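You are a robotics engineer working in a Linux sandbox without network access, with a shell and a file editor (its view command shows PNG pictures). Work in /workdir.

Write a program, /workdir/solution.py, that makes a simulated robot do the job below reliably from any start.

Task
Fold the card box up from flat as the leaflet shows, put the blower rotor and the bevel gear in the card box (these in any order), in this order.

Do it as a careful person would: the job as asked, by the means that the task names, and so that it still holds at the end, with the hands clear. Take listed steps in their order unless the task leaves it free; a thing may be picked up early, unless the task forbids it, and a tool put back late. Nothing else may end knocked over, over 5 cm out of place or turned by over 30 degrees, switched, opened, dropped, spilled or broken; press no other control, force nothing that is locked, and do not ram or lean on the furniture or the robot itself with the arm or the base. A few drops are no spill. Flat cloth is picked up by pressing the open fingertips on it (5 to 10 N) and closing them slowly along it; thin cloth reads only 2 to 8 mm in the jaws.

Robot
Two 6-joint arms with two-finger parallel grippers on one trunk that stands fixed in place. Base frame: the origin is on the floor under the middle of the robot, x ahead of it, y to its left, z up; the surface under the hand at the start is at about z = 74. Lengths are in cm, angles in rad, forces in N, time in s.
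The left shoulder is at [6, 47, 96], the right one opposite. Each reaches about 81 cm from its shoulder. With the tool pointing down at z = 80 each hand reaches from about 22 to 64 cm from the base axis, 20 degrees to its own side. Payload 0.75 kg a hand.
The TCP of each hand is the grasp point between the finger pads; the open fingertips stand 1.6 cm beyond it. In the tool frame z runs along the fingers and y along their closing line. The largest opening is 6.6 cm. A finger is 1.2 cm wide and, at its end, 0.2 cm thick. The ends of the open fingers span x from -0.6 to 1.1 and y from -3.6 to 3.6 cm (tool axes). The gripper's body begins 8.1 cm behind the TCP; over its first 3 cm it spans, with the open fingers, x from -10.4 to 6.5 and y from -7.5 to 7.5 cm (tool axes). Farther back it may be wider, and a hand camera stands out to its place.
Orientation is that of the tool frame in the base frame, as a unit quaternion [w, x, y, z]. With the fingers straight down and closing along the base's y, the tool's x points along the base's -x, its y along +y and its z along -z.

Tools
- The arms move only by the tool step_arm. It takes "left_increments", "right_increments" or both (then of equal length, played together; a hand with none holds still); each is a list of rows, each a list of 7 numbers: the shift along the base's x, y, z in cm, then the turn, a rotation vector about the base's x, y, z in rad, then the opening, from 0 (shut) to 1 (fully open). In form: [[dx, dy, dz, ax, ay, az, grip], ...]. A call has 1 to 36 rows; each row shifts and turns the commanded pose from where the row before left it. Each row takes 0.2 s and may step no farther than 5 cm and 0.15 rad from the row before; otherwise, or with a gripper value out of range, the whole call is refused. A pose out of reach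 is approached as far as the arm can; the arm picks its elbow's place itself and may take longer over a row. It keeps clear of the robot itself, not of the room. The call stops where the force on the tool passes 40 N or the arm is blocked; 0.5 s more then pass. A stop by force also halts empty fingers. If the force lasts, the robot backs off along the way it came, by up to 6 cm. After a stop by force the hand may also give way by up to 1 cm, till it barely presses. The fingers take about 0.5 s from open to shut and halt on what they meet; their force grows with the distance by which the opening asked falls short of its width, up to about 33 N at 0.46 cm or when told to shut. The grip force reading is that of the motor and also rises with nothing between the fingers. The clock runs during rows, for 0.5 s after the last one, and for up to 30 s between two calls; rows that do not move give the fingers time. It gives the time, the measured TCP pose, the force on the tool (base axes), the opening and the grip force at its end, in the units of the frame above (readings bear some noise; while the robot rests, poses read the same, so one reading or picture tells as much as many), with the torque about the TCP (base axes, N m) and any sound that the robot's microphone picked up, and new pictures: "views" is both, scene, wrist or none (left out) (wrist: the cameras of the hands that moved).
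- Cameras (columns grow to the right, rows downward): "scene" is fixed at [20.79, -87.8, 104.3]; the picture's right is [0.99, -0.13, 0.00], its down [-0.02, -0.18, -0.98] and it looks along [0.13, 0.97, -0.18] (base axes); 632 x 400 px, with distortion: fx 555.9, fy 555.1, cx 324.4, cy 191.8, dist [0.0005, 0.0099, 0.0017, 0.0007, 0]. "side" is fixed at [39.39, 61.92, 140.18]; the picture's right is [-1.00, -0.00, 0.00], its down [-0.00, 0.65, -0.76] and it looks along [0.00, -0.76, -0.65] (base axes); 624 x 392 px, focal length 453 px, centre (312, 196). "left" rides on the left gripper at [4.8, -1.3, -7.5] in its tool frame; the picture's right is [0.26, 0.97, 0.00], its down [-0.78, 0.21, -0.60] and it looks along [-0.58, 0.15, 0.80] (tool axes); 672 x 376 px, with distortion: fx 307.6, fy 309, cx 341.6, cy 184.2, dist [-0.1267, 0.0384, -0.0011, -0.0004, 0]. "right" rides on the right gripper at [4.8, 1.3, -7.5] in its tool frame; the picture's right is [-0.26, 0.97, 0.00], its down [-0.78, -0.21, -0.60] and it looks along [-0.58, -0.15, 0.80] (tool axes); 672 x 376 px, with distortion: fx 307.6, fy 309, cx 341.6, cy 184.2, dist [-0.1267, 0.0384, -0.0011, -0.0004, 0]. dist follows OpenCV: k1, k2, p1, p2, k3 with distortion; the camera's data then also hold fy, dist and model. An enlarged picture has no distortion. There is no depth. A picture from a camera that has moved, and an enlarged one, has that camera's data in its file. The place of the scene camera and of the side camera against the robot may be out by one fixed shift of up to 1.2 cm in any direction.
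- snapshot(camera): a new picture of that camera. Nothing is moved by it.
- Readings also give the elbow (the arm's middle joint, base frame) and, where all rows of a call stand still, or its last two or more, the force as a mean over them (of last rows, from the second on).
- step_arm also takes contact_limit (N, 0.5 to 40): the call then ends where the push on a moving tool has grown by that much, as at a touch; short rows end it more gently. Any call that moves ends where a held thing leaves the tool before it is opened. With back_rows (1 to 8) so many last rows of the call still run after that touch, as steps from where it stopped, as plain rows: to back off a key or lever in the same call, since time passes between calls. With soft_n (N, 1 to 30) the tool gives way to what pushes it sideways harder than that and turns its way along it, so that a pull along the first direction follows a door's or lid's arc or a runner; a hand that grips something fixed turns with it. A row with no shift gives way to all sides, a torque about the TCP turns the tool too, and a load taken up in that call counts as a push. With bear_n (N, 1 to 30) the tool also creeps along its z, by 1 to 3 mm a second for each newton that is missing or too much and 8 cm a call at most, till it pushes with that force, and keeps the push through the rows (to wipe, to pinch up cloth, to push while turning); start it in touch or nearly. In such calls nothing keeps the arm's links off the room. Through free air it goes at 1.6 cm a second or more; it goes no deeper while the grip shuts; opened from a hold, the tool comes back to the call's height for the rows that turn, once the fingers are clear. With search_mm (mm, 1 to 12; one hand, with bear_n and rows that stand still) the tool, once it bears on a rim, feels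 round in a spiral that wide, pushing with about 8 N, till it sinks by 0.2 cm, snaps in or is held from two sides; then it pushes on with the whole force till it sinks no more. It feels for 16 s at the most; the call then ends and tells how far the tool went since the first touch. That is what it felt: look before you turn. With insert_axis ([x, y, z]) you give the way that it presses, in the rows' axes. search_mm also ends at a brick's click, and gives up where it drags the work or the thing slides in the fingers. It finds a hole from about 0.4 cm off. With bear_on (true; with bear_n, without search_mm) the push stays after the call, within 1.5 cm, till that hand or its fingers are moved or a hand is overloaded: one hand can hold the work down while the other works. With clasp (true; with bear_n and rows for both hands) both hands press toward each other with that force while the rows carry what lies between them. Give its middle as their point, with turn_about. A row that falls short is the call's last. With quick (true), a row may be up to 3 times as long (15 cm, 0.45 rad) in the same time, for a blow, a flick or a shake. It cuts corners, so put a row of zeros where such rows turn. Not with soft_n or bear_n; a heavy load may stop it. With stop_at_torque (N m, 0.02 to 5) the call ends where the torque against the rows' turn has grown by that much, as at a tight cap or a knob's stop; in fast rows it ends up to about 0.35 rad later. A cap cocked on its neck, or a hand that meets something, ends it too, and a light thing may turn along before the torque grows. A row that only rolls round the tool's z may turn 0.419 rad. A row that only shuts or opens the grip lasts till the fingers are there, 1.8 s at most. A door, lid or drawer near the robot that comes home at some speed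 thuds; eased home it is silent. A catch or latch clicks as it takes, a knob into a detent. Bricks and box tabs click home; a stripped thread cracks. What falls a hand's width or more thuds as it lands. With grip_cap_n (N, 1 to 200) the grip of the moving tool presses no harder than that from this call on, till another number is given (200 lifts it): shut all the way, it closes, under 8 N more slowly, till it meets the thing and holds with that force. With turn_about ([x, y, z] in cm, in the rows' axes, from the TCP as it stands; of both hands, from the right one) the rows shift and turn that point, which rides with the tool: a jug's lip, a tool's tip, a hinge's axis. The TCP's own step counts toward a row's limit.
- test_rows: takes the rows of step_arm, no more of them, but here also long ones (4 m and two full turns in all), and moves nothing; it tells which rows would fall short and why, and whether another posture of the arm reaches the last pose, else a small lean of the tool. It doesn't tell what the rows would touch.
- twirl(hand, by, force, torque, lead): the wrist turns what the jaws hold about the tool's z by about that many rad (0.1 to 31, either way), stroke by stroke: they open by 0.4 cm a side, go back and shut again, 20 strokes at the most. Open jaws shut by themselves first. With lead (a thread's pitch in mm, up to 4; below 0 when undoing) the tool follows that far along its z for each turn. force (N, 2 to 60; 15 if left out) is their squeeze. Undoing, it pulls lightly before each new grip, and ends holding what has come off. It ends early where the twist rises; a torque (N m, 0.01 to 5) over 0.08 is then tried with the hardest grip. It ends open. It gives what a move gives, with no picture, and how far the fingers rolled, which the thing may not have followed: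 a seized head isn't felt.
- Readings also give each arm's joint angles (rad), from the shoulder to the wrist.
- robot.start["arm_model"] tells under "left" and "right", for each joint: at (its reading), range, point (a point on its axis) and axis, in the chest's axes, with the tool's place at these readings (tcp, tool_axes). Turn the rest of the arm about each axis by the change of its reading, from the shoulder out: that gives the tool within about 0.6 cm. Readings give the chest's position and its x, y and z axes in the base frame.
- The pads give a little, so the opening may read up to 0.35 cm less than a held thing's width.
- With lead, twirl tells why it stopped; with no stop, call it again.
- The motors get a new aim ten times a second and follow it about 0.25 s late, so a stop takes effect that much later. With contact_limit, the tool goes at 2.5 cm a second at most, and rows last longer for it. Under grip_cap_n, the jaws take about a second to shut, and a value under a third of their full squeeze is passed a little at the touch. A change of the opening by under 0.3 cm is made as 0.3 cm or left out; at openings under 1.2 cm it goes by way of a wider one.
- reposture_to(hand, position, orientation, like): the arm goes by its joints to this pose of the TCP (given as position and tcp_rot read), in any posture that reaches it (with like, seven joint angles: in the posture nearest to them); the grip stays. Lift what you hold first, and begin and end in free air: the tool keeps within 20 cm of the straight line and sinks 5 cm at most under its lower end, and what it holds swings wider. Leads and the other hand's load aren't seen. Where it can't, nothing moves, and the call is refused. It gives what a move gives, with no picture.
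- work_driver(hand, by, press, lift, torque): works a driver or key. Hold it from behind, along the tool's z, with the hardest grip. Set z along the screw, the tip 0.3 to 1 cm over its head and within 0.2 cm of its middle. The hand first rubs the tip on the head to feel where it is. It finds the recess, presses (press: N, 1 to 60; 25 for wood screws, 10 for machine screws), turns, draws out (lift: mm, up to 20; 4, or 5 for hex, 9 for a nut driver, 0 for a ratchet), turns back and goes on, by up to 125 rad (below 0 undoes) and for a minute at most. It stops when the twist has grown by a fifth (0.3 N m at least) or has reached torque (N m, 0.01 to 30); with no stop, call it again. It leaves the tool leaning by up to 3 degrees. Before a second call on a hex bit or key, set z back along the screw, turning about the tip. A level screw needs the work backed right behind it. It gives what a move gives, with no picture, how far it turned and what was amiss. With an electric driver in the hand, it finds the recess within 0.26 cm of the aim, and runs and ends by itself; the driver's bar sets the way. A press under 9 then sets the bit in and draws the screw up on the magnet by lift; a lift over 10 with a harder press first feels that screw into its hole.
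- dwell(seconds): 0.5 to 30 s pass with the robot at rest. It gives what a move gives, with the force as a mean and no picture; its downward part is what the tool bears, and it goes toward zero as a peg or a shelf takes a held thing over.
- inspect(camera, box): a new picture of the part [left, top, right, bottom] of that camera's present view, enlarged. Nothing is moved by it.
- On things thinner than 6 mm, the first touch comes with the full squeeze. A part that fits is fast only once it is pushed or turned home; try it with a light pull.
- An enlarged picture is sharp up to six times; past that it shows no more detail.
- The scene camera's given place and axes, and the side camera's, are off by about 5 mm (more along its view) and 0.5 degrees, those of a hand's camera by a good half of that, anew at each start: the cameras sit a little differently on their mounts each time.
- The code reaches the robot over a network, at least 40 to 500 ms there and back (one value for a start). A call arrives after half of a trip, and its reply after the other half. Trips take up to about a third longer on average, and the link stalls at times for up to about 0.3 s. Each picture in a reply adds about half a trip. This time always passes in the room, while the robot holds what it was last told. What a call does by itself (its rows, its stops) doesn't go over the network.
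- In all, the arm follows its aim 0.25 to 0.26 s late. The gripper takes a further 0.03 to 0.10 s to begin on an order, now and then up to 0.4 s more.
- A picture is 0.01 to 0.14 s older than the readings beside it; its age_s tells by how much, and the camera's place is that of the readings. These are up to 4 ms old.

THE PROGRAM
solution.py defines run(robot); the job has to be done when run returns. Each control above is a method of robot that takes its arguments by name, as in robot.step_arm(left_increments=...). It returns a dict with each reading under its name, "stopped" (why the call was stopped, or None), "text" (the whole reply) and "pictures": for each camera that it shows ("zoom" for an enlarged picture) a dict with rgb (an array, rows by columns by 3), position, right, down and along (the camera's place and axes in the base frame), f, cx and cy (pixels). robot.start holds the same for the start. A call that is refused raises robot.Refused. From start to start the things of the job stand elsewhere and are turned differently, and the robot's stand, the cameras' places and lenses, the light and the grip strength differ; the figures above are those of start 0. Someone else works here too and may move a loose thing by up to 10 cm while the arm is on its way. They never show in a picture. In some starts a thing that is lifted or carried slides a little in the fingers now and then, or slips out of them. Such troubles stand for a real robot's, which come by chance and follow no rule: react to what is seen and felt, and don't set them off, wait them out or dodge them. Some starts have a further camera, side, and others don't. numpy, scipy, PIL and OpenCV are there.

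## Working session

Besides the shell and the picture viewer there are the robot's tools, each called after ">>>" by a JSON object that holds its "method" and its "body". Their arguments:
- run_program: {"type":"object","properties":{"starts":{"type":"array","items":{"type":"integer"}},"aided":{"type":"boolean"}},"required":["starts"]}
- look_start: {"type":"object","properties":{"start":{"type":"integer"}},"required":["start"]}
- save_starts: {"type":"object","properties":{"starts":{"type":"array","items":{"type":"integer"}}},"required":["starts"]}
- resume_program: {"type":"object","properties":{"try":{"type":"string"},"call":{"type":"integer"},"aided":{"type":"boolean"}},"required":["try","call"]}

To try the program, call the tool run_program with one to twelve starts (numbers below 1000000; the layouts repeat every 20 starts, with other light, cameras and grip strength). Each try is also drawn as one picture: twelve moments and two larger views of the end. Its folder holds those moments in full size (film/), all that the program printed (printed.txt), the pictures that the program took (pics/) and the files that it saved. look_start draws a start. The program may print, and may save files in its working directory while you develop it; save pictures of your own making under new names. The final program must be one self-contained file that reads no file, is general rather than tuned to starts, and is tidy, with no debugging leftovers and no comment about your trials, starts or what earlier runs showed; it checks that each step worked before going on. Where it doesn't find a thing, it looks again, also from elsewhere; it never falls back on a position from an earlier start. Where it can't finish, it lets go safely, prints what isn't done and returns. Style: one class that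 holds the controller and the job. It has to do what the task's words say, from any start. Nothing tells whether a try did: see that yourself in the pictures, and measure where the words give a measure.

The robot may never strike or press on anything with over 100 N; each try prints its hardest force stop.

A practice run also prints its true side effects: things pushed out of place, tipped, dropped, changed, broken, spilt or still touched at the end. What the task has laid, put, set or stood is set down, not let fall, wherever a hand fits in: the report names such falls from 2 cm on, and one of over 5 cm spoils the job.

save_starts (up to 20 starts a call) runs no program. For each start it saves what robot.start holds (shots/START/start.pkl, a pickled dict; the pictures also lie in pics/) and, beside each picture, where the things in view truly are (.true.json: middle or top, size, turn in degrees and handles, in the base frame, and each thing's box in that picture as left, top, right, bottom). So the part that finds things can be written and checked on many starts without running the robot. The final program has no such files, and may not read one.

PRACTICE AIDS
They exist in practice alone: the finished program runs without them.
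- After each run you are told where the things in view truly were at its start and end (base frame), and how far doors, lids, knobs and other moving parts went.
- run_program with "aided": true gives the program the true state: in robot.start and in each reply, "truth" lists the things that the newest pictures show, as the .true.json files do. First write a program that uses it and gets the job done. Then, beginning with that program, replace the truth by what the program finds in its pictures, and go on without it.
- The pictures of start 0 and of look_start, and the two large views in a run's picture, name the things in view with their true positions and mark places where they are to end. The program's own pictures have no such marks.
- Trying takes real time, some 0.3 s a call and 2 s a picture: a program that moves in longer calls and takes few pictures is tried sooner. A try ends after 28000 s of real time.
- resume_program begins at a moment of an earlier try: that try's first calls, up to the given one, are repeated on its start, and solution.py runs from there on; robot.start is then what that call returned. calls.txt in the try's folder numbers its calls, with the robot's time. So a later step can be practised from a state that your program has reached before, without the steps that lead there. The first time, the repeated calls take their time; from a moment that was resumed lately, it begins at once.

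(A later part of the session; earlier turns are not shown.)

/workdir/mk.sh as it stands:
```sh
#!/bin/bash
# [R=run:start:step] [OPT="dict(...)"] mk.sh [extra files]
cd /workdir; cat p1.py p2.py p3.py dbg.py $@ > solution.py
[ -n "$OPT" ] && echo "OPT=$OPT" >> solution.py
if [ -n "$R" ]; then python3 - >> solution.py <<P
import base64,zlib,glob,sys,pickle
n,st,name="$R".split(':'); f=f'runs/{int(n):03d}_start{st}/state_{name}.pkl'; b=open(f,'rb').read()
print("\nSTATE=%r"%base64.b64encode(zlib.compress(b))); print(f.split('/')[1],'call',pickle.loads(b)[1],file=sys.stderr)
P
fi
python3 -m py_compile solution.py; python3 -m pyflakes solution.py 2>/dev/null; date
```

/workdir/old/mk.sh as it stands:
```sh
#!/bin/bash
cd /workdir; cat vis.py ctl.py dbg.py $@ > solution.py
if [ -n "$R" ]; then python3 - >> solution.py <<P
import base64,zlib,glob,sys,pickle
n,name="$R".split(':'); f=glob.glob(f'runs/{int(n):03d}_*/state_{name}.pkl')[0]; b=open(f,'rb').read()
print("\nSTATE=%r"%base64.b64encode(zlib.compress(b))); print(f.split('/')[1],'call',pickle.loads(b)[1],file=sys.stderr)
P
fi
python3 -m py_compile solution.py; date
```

```bash
cd /workdir && sed -n 640,900p p3.py
```

```text
            return self.on_flap(end, rise, roll, 23.77) - 2 * np.array([0, end * cos(slope), sin(slope)])

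        def bend(states, newtons, shift=0.0):
            way, back, grip = [], [], self.target(holder)[0]
            for k, state in enumerate(states, 1):
                self.box[1] += shift / len(states)
                push = newtons * self.frame() @ unit(carrying(*np.add(state, 1)) - carrying(*state))
                way.append((*at(carrying(*state)), push))
                back.append((grip + shift * k / len(states) * EY, None, None, -7 * EZ - 0.8 * push * [1, 1, 0]))
            self.move(speed=1.5, rebase=False, **{hand: way, holder: back})
            self.miss(hand)  #D

        self.view_end(*flap_view(end, self.angles[outer(end):][:3]))
        edge = self.on_panel(outer(end) + 2, [0, 23.77 * end, 0], {})
        lift = max(5 - edge[2], 0)
        outside, under = (edge + [0, y * end, lift - 2.8] for y in (1.7, -1.6))
        self.travel(hand, *at(outside + [0, -3 * end, 7]), 10)
        self.look(hand, (0.7, 1, 1))
        self.go(hand, *at(outside + [0, 0.5 * end, 6]))
        self.fold = flap_view(end, CREASED, (18, 3, 0), FLAT)
        self.go(holder, held + lift * EZ, push=NO_PUSH, speed=1.5)
        self.show(holder, 'lifted')  #D
        self.go(hand, *at(outside), speed=2)
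        self.go(hand, *at(under), speed=1)
        self.miss(hand)  #D
        steps = np.linspace(0, 1, 9)[1:]
        self.move(rebase=False, **{hand: [(*at(under + t * (carrying(30, 0) - under)), 1.5 * t * EZ) for t in steps],
                                   holder: [(held + lift * (1 - t) * EZ, None, None, -7 * t * EZ) for t in steps]})
        self.miss(hand)  #D
        bend(((38, 4), (48, 8)), 2.5)
        guesses = [(self.box, flap(end, *guess)) for guess in ((50, 8, 7), FLAT)]
        if self.match(self.hand_view(hand), guesses, (0.7, 0.7, 2), flap(end, 6, 5, 5)).angles[outer(end)] < 25:
            raise RuntimeError("the finger did not get under the flap")
        bend(((58, 13), (68, 20)), 2.5, self.station(raised=True)[1] - self.box[1])
        bend(((78, 30), (85, 43), (88, 58), (88, 72)), 2.5)
        self.keep(5)
        bend(((78, 62), (64, 50), (50, 38), (42, 28)), 0)
        self.go(hand, self.world([0, 17 * end, 15]))
        self.judge()

    def roll_flap(self, end):
        """Bring an end flap over the ears and down inside them, and lock its tabs."""
        hand, holder = hand_at(end), hand_at(-end)
        self.pinch_wall(holder, WALLS[self.tries["roll_flap", end] % 2 == 0])  # the ear of a sagging wall keeps the tabs out
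        self.carry(holder, self.station())
        self.view_end(*flap_view(end, self.angles[outer(end):][:3]))
        choice = self.first_reachable(hand, [[0, 8 * end, 7], [0, 9 * end, 0]], [(0, 0, lean * end) for lean in (3, 6)])
        self.travel(hand, self.world([0, 13 * end, 14.5]), self.tool(*choice), 1, 15)
        self.look(hand, (0.7, 1, 1))
        self.fold = flap_view(end, ROLLED, HALF_ROLLED, CREASED)
        if self.angles[outer(end)] < 75:
            self.clicks[end] = 0
            self.turn_in(end, self.tool(*choice))
        else:
            self.go(hand, self.world([0, 10.2 * end, 8]), None, 0.7)
        self.pinch_tabs(end, self.tool(*choice))
        if self.clicks[end] >= 2:
            self.fold = flap_view(end, ROLLED)
        self.judge()
        if self.angles[outer(end)] < 75:
            return
        self.fold = flap_view(end, ROLLED, HALF_ROLLED)
        self.press_top(end)
        if self.clicks[end] or self.tries["roll_flap", end] > 3:
            self.locked.add(end)
            self.angles, self.fold = self.changed({**flap(end, *ROLLED), ear(1, end): 90, ear(-1, end): 90}), None

    def turn_in(self, end, axes):
        """Push a flap's last panel over and down with the inner finger. One that has sprung back is first raised by the outer finger."""
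        hand, (rise, *roll) = hand_at(end), self.angles[outer(end):][:3]

        def at(point, opening=OPEN):
            return self.by_finger(point, axes, -end * EY, opening), axes, opening / OPEN

        def face(rise, roll):
            return self.on_flap(end, rise, roll, 22.0)

        def pushing(rise, roll):
            opening = OPEN if roll < 105 else np.interp(roll, (105, 170), (12.5, 11.3)) - face(rise, roll)[1] * end
            return (*at(face(rise, roll), min(opening, OPEN)), 4 * self.frame() @ unit(face(rise, roll + 1) - face(rise, roll)))

        def backing(y, share=0.0):
            leaning, opening = self.tool(0, 0, (35 - 30 * share) * end), OPEN - 2.5 * share
            return self.by_finger([0, y * end, 3.8], leaning, end * EY, opening), leaning, opening / OPEN

        if sum(roll) < 70:
            edge = self.on_panel(outer(end) + 2, [0, 23.77 * end, HALF_CARD], {})
            outside = np.array([0, (max(edge[1] * end, 14) + 1.8) * end, edge[2] - 1.6])
            self.travel(hand, *at(outside), 14.5)
            parts = [[pushing(*state) for state in states] for states in
                     (((55, 50), (63, 64), (70, 78), (78, 88)), ((83, 96), (86, 104), (87, 114), (87, 124), (87, 134)))]
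        else:
            self.travel(hand, *backing(12.8 + 6.3 * cos(rise)), 14.5)
            parts = [[(*backing(11.7), -3 * end * self.frame() @ EY)], [backing(11.7, share) for share in np.linspace(0.2, 1, 5)]]
        for part in parts + [[pushing(88, roll) for roll in (144, 154, 164)]]:
            self.move(speed=1.0, rebase=False, **{hand: part})
            self.miss(hand)  #D

    def pinch_tabs(self, end, axes):
        """Pinch an end wall low down till it is shut, then drag its inner side down so that the tabs drop into their slots."""
        hand, drags = hand_at(end), 0
        for x in (0, -3, 3, 0, -2, 2):
            self.go(hand, self.world([x, 10.3 * end, 1.4]), axes, 3.6 / OPEN, NO_PUSH, speed=1.5, grip_cap_n=200)
            self.move(rebase=False, **{hand: [(None, None, 0), (), (), ()]})
            self.show(hand, 'shut')  #D
            self.anchor(hand)
            middle = self.pose(hand)[0]
            if self.opening(hand) < 1.25:
                self.move(rebase=False, grip_cap_n=10, **{hand: [(), (None, None, None, -10 * EZ), (middle - 0.4 * EZ,), ()]})
                self.show(hand, 'down')  #D
                self.anchor(hand)
                drags += 1
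            self.move(**{hand: [(None, None, None, -2 * EZ), (), (None, None, 3.6 / OPEN), (), (), (middle, None, None, NO_PUSH)]})
            if self.clicks[end] >= 2 or drags == 3:
                break
        self.move(grip_cap_n=200, **{hand: [(None, None, 0.7), (self.world([0, 10.3 * end, 11]),)]})

    def press_top(self, end):
        """Press on top of an end wall, and harder for as long as its tabs have not clicked."""
        hand, top = hand_at(end), np.array([0, 10.35 * end, 6.7])
        axes = self.tool(*self.first_reachable(hand, [top - EZ, top + 4 * EZ], [(yaw * end, 0, lean * end) for yaw in (90, 75, 60) for lean in (4, 8)]))
        self.go(hand, self.world(top + 2.5 * EZ), axes, 0)
        self.settle(hand, self.world(top + 0.8 * EZ), axes)
        self.bear(16, hand)
        self.show(hand, 'top')  #D
        while self.clicks[end] < 2 and self.force(hand)[2] < 28 and self.push[hand][2] > -30:
            self.go(hand, push=self.push[hand] - 4 * EZ, rebase=False)
            self.anchor(hand, EZ)
            self.show(hand, 'top')  #D
        self.move(**{hand: [(None, None, None, NO_PUSH), (self.world(top + 6 * EZ), None, 1)]})

    # ---- The parts ----

    def part_tool(self, name):
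        """Tool axes for taking a part and for setting it down; they differ by a turn about the vertical only."""
        spot = [*PLACES[name], 0]
        _, _, lean = self.first_reachable("right", [spot, spot + 10 * EZ], [(-90, 0, -lean) for lean in range(15, 29, 4)])
        place = self.local(self.parts[name]) * [1, 1, 0]
        swings = (0, 30, 60, 90) if self.parts[name][0] > NEAREST + 3 else (90, 70)
        return self.tool(*self.first_reachable("right", [place, place + 9 * EZ], [(-90, 0, lean, swing) for swing in swings])), lean

    def pick_part(self, name):
        self.withdraw("left", 22)
        axes, self.lean = self.part_tool(name)
        for height in (14, 7, 7):
            aim = self.parts[name] + 1.5 * EZ - (height - 1.5) / -axes[2, 2] * axes[:, 2]
            self.travel("right", aim, axes, 1, 0 if np.linalg.norm(self.pose("right")[0] - aim) < 9 else 14)
            score, place = find_part(self.hand_view("right"), name)
            log(' part', name, score, place, self.T.get(name, {}).get('centre')); self.save_view()  #D
            if score < 0.6:
                raise RuntimeError(f"the {name} is not where it was")
            moved, self.parts[name] = np.linalg.norm(place - self.parts[name]), place
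            if height < 10 and moved < 1.2:
                break
        self.go("right", place + 4 * EZ, axes, 6.1 / OPEN)
        self.settle("right", place + 3.6 * EZ, axes)
        self.go("right", place + 0.1 * EZ, speed=1.2)
        touch = self.pose("right")[0]
        self.show('right', 'touch %s' % (touch - place))  #D
        if touch[2] > TABLE + 1.25:
            raise RuntimeError(f"a finger has landed on something beside the {name}")
        self.go("right", np.r_[place[:2], touch[2] + 0.2])
        self.carried = name
        self.move(grip_cap_n=20, right=[(None, None, 0), (), (), (), (), ()])
        self.show('right', 'gripped %s' % (self.pose('right')[0] - place))  #D
        self.foot = self.pose("right")[0][2] - TABLE
        self.go("right", place + 4 * EZ, speed=1.5)
        self.zoom('side', place, 10)  #D
        if self.opening("right") < 2.5:
            raise RuntimeError(f"the {name} was not caught")

    def place_part(self, name):
        x, y = PLACES[name]
        self.travel("right", self.world([0, -11, 13]), self.tool(-90, 0, self.lean), None, 12)
        self.look("right", (1, 1, 3))
        axes = self.tool(-90, 0, self.lean)
        self.go("right", self.world([x, y, 10]), axes)
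        self.go("right", self.world([x, y, self.foot + 1]), speed=1.5)
        if self.opening("right") < 2.5:
            raise RuntimeError(f"the {name} has slipped out")
        self.go("right", self.world([x, y, self.foot - 0.4]), speed=0.5)
        self.show('right', 'set')  #D
        self.carried = None
        self.move(grip_cap_n=200, right=[(None, None, (self.opening("right") + 1.1) / OPEN), (), ()])
        self.move(speed=2, right=[(self.world([x, y, 10]),), (self.world([x, y - 2, 13]), None, 1)])
        score, place = find_part(self.hand_view("right"), name)
        log(' part', name, score, place, self.T.get(name, {}).get('centre')); self.save_view()  #D
        if score < 0.5 or (abs(self.local(place)[:2]) > [5, 8.5]).any():
            raise RuntimeError(f"the {name} is not in the box")
        self.packed.add(name)

    # ---- The whole job ----

    def placing(self, x, slack=1.0):
        """The step that brings the box to this x, if it is not there."""
        off = abs(self.box - self.station(x)) / slack
        if self.angles[wall(1)] < 62:
            return (self.slide_blank,) if (off > [2.5, 2.5, 10]).any() else None
        return (self.straighten, x) if (off > [1.7, 2.5, 9]).any() else None

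    def next_step(self):
        """The first step that is not done yet, as a method and its arguments."""
        if self.fold:
            return self.placing(NEAR, 2) or (self.judge,)
        for side in WALLS:
            angle = self.angles[wall(side)]
            if angle < UPRIGHT and max(self.angles[ear(side, end)] for end in (-1, 1)) < 30:
                return self.placing(NEAR if side > 0 else FAR) or (self.open_wall if angle < 10 else self.raise_wall, side)
        for side, end in EARS:
            if self.angles[ear(side, end)] < 62:
                return (end > 0 and self.placing(FAR)) or (self.fold_ear, side, end)
        for end in (-1, 1):
            if end not in self.locked:
                flat = self.angles[outer(end):][:3].sum() < 50
                method = self.square_walls if not self.squared else self.crease_flap if flat else self.roll_flap
                return (end > 0 and self.placing(NEAR, 2)) or (method, end)
        for name in PARTS:
            if name not in self.packed:
                return self.placing(NEAR, 2) or (self.place_part if self.carried == name else self.pick_part, name)
        return None

    def work(self):
        """Do step after step. Returns why the job could not be finished, or None."""
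        trouble = "a step would not work"
        while True:
            step = self.next_step() if self.seen else (self.survey,)
            if step is None:
                return None
            name = step[0].__name__, *step[1:]
            self.tries[name] += 1
            if self.tries[name] > {"survey": 24, "straighten": 10}.get(name[0], 6):
                return trouble
            self.mark(step)  #D
            try:
                step[0](*step[1:])
                self.refusals *= name[0] in ("survey", "straighten", "slide_blank")
            except (RuntimeError, self.robot.Refused) as error:
                self.failed(error)  #D
                trouble, self.seen = str(error), False

    def finish(self, trouble):
        """Set down what is still held, take the hands away and say how far the job got."""
        for _ in range(3):
            try:
                if self.carried and self.opening("right") > 2.5:
                    self.travel("right", self.parts[self.carried] + self.foot * EZ, self.pose("right")[1], None)
                self.carried = None
                self.clear_hands()
                self.move(**{hand: [(np.array([30, 26 * own_side(hand), TABLE + 24]), DOWN, 1)] for hand in HANDS})
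                break
            except (RuntimeError, self.robot.Refused):
                continue
        left = ["the box is not fully folded"] * (len(self.locked) < 2)
        left += [f"the {name} is not in the box" for name in PARTS if name not in self.packed]
        print(f"Not done: {'; '.join(left)} ({trouble})." if left else "The box is folded and both parts are in it.")


def run(robot):
    job = BoxJob(robot)
    job.finish(job.work())
```

```bash
cd /workdir && cat dbg.py && cat sum.sh && cat last.sh && OPT="dict(maxfail=6,maxrep=4,tmax=1300)" ./mk.sh
```

```text
import pickle, traceback
np.set_printoptions(precision=2,suppress=True,linewidth=200,legacy='1.25')
_log=open('log.txt','w')
def log(*a):
    _log.write(' '.join(('%.2f'%b if isinstance(b,float) else str(b)) for b in a)+'\n'); _log.flush()
NAMES=['card box','front wall','back wall','right front ear','left front ear','right back ear','left back ear','right outer wall','right wall top','right inner wall','left outer wall','left wall top','left inner wall']
SHORT='b F B rf lf rb lb Ro Rt Ri Lo Lt Li'.split()
def angs(a): return ' '.join(f'{n}{v:.0f}' for n,v in zip(SHORT,a) if abs(v)>=.5)
def overlay(view,box,angles):
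    im=np.clip(255*(np.maximum(view.rgb[:,:,::-1],0)/255.)**.7,0,255).astype(np.uint8).copy()
    pl=place_panels(box,angles); P=np.einsum("nij,nj->ni",pl[0][RIM_PANEL],RIM_POINT)+pl[1][RIM_PANEL]
    for p in project(view,P[::2]):
        if abs(p).max()<2000: cv2.circle(im,tuple(np.int32(p*8)),5,(0,0,255),-1,cv2.LINE_AA,3)
    panel,points,normal,err=match_edges(view,pl,3)
    for p,e in zip(project(view,points),err): cv2.circle(im,tuple(np.int32(p*8)),9,(0,200,0) if abs(e)<1.5 else (0,255,255),-1,cv2.LINE_AA,3)
    return im
def pack(v): return dict(K=v.K,eye=v.eye,axes=v.axes,pivot=v.pivot,rgb=np.clip(v.rgb,0,255).round().astype(np.uint8),valid=v.valid)
class Stop(Exception): pass
class Job(BoxJob):
    until=None; maxfail=4; maxrep=3; tmax=1100
    def __init__(s,robot):
        s.T={}; s.n=0; s.k=0; s.heard(robot.start); BoxJob.__init__(s,robot)
    def heard(s,r):
        for t in r.get('truth') or []: s.T[t['name'].replace('card box ','')]=t
        odd=[l for l in r['text'].split('\n') if l and not l.startswith(('taken','time_s','left_','right_','chest','left joints','right joints')) and 'it has an f' not in l and l!=getattr(s,'_st',0)]
        for l in odd:
            if l.startswith('stops so far'): s._st=l
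        if odd and r is not getattr(getattr(s,'robot',None),'start',r): log('  #',odd)
    def tbox(s): b=s.T['card box']; return np.array([*b['centre'][:2],b['yaw']+90])
    def tang(s): return np.array([0]+[s.T[n]['now'] if n in s.T else np.nan for n in NAMES[1:]])
    def ang(s): return angs(s.tang())+f" box{s.tbox()} t{s.T['card box']['tilt']}" if 'card box' in s.T else ''
    def show(s,h,tag=''):
        p,R=s.pose(h); z=s.frame().T@R[:,2]
        log('',tag,f"t{s.reading['time_s']:.0f}",h[0],s.local(p).round(1),'F',(s.frame().T@s.force(h)).round(),'op %.1f/%.0f'%(s.opening(h),s.reading[h+'_grasp_force']),'|',s.ang())
    def tl(s,h):
        b=s.tbox() if 'card box' in s.T else s.box
        return (turn(EZ,b[2]).T@(s.pose(h)[0]-[b[0],b[1],TABLE])).round(1)
    def miss(s,h):
        o=other(h); f=lambda v,n=1:'['+' '.join('%.*f'%(n,x) for x in v)+']'
        log('   m'+f(s.frame().T@(s.pose(h)[0]-s.target(h)[0])),f(s.frame().T@s.force(h),0),f(s.tl(h)),'H'+f(s.frame().T@(s.pose(o)[0]-s.target(o)[0])),f(s.frame().T@s.force(o),0),f(s.tl(o)),s.ang())
    def hand_view(s,h):
        s._v=BoxJob.hand_view(s,h); return s._v
    def save_view(s):
        s.n+=1; pickle.dump(dict(views=[pack(s._v)],T=s.T),open(f'look{s.n:03d}.pkl','wb')); cv2.imwrite(f'fit{s.n:03d}.jpg',overlay(s._v,s.box,s.angles))
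    def matched(s,view,box_sd,angle_sd,guesses,fits):
        s.n+=1; T='card box' in s.T; h=view.hand; fit=min(fits,key=lambda f:f.cost)
        pickle.dump(dict(views=[pack(view)],hand=h,angles=s.angles,guesses=guesses,box_sd=box_sd,angle_sd=angle_sd,doubt=s.doubt[h],truth=(s.tbox(),s.tang()) if T else None),open(f'look{s.n:03d}.pkl','wb'))
        w=np.degrees(rotvec(fit.view.twist)).round(1)
        log(f' look{s.n}',h[0],' '.join('%.0f+%.0f/%d'%(1000*f.wrong,1000*(f.cost-f.wrong)+f.edges/2,f.edges) for f in sorted(fits,key=lambda f:f.cost)[:3]),'box',(fit.box-(s.tbox() if T else 0)).round(1),'dz %.2f'%fit.view.offset[2],'w',w,angs(fit.angles))
        cv2.imwrite(f'fit{s.n:03d}.jpg',overlay(fit.view,fit.box,fit.angles))
    def trail(s,rows):
        s._tr=(getattr(s,'_tr',[])+['    ~'+' '.join(f"{k[0]} n{len(v)} d{np.sum(v,0)[:3].round(1)} max{np.abs(np.array(v)[:,:3]).max():.1f} F{s.force(k[:-11]).round()} push{s.push[k[:-11]].round()} at{s.local(s.pose(k[:-11])[0]).round(1)}" for k,v in rows.items())])[-5:]
    def failed(s,e):
        if 'stopped' in str(e): log('\n'.join(s._tr))
        log('FAILED',repr(e),[f.name+':%d'%f.lineno for f in traceback.extract_tb(e.__traceback__)][1:],s.ang()); s.zoom('side',s.world([0,0,3]),28)
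        s.nf=getattr(s,'nf',0)+1
        if s.nf>=s.maxfail: raise Stop()
    def zoom(s,cam,p,r=12):
        if cam not in s.robot.start['pictures']: cam='scene'
        c=s.robot.start['pictures'][cam]
        d=np.array(p)-c['position']; z=d@c['along']; u=c['cx']+c['f']*(d@c['right'])/z; v=c['cy']+c['f']*(d@c['down'])/z
        H,W=c['rgb'].shape[:2]; h=min(c['f']*r/z,H/2-1); w=h*W/H; u=np.clip(u,w,W-w); v=np.clip(v,h,H-h)
        q=s.robot.inspect(camera=cam,box=[int(u-w),int(v-h),int(u+w),int(v+h)]); s.heard(q); s.n+=1
        cv2.imwrite(f'fit{s.n:03d}.jpg',np.clip(255*(q['pictures']['zoom']['rgb'][:,:,::-1]/255.)**.7,0,255).astype(np.uint8)); log(' pic',s.n)
    def mark(s,step):
        s.k+=1; name=step[0].__name__+' '+' '.join(map(str,step[1:]))
        d={k:v for k,v in s.__dict__.items() if k not in('robot','_v','until','maxfail','maxrep','tmax','nf','rep')}; d['reading']={k:v for k,v in s.reading.items() if k!='pictures'}; d['k']=s.k-1
        pickle.dump((d,s.robot.calls,{k:v for k,v in s.robot.start.items() if k!='pictures'},{c:{k:(v if k!='rgb' else np.zeros(v.shape[:2]+(0,))) for k,v in p.items()} for c,p in s.robot.start['pictures'].items()}),open(f'state_{s.k}.pkl','wb'))
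        log(f'STEP {s.k}',name,'call',s.robot.calls,'t%.0f'%s.reading['time_s'],'|',s.ang())
        s.rep=getattr(s,'rep',[])+[name]
        if s.until and name.startswith(s.until) or s.reading['time_s']>s.tmax or (s.rep.count(name)>s.maxrep and name!='survey '): raise Stop()
class Counted:
    def __init__(s,robot): s.r=robot; s.calls=0; s.start=robot.start; s.Refused=robot.Refused
    def __getattr__(s,n):
        def f(**k): s.calls+=1; return getattr(s.r,n)(**k)
        return f
def begin(robot):
    if 'STATE' not in globals(): return Job(robot)
    import base64,zlib
    d,robot.calls,start,pics=pickle.loads(zlib.decompress(base64.b64decode(STATE))); robot.start=dict(start,pictures=pics)
    x=Job.__new__(Job); x.__dict__.update(d); x.robot=robot; return x
def run_(x):
    t=x.work(); x.finish(t); log('END',t,x.ang(),[x.T.get(n,{}).get('centre') for n in PARTS])
def run(robot):
    try:
        x=begin(Counted(robot)); x.__dict__.update(globals().get('OPT',{})); run_(x)
    except Stop: log('stop')
    except Exception: log(traceback.format_exc()[-900:])
#!/bin/bash
# sum.sh run [pattern]: short account of each start of a run
cd /workdir; date
for d in runs/$(printf %03d $1)_start*; do echo "== $d"; grep -E "${2:-^STEP|FAILED|^END|Error|^stop|  #|Traceback}" $d/log.txt | cut -c1-${W:-170}; done
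#!/bin/bash
# last.sh [cols] [scale] [picture numbers...]
cd /workdir; date; d=${D:-$(ls -d runs/* | tail -1)}; echo $d; cat $d/log.txt | cut -c1-220 | tail -${N:-90}
python3 - $d $@ <<'P'
import sys,glob,cv2,numpy as np
from draw import sheet
d=sys.argv[1]; n=int(sys.argv[2]) if len(sys.argv)>2 else 2; sc=float(sys.argv[3]) if len(sys.argv)>3 else 1
fs=sorted(glob.glob(d+'/fit*.jpg'))
if len(sys.argv)>4: fs=[f for f in fs if int(f[-7:-4]) in map(int,sys.argv[4:])]
ims=[cv2.putText(cv2.imread(f),f[-7:-4],(3,20),0,.7,(255,255,0),2) for f in fs[-12:]]
sheet(ims or [np.zeros((9,9,3),np.uint8)],n,scale=sc)
P
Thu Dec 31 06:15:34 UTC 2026
```

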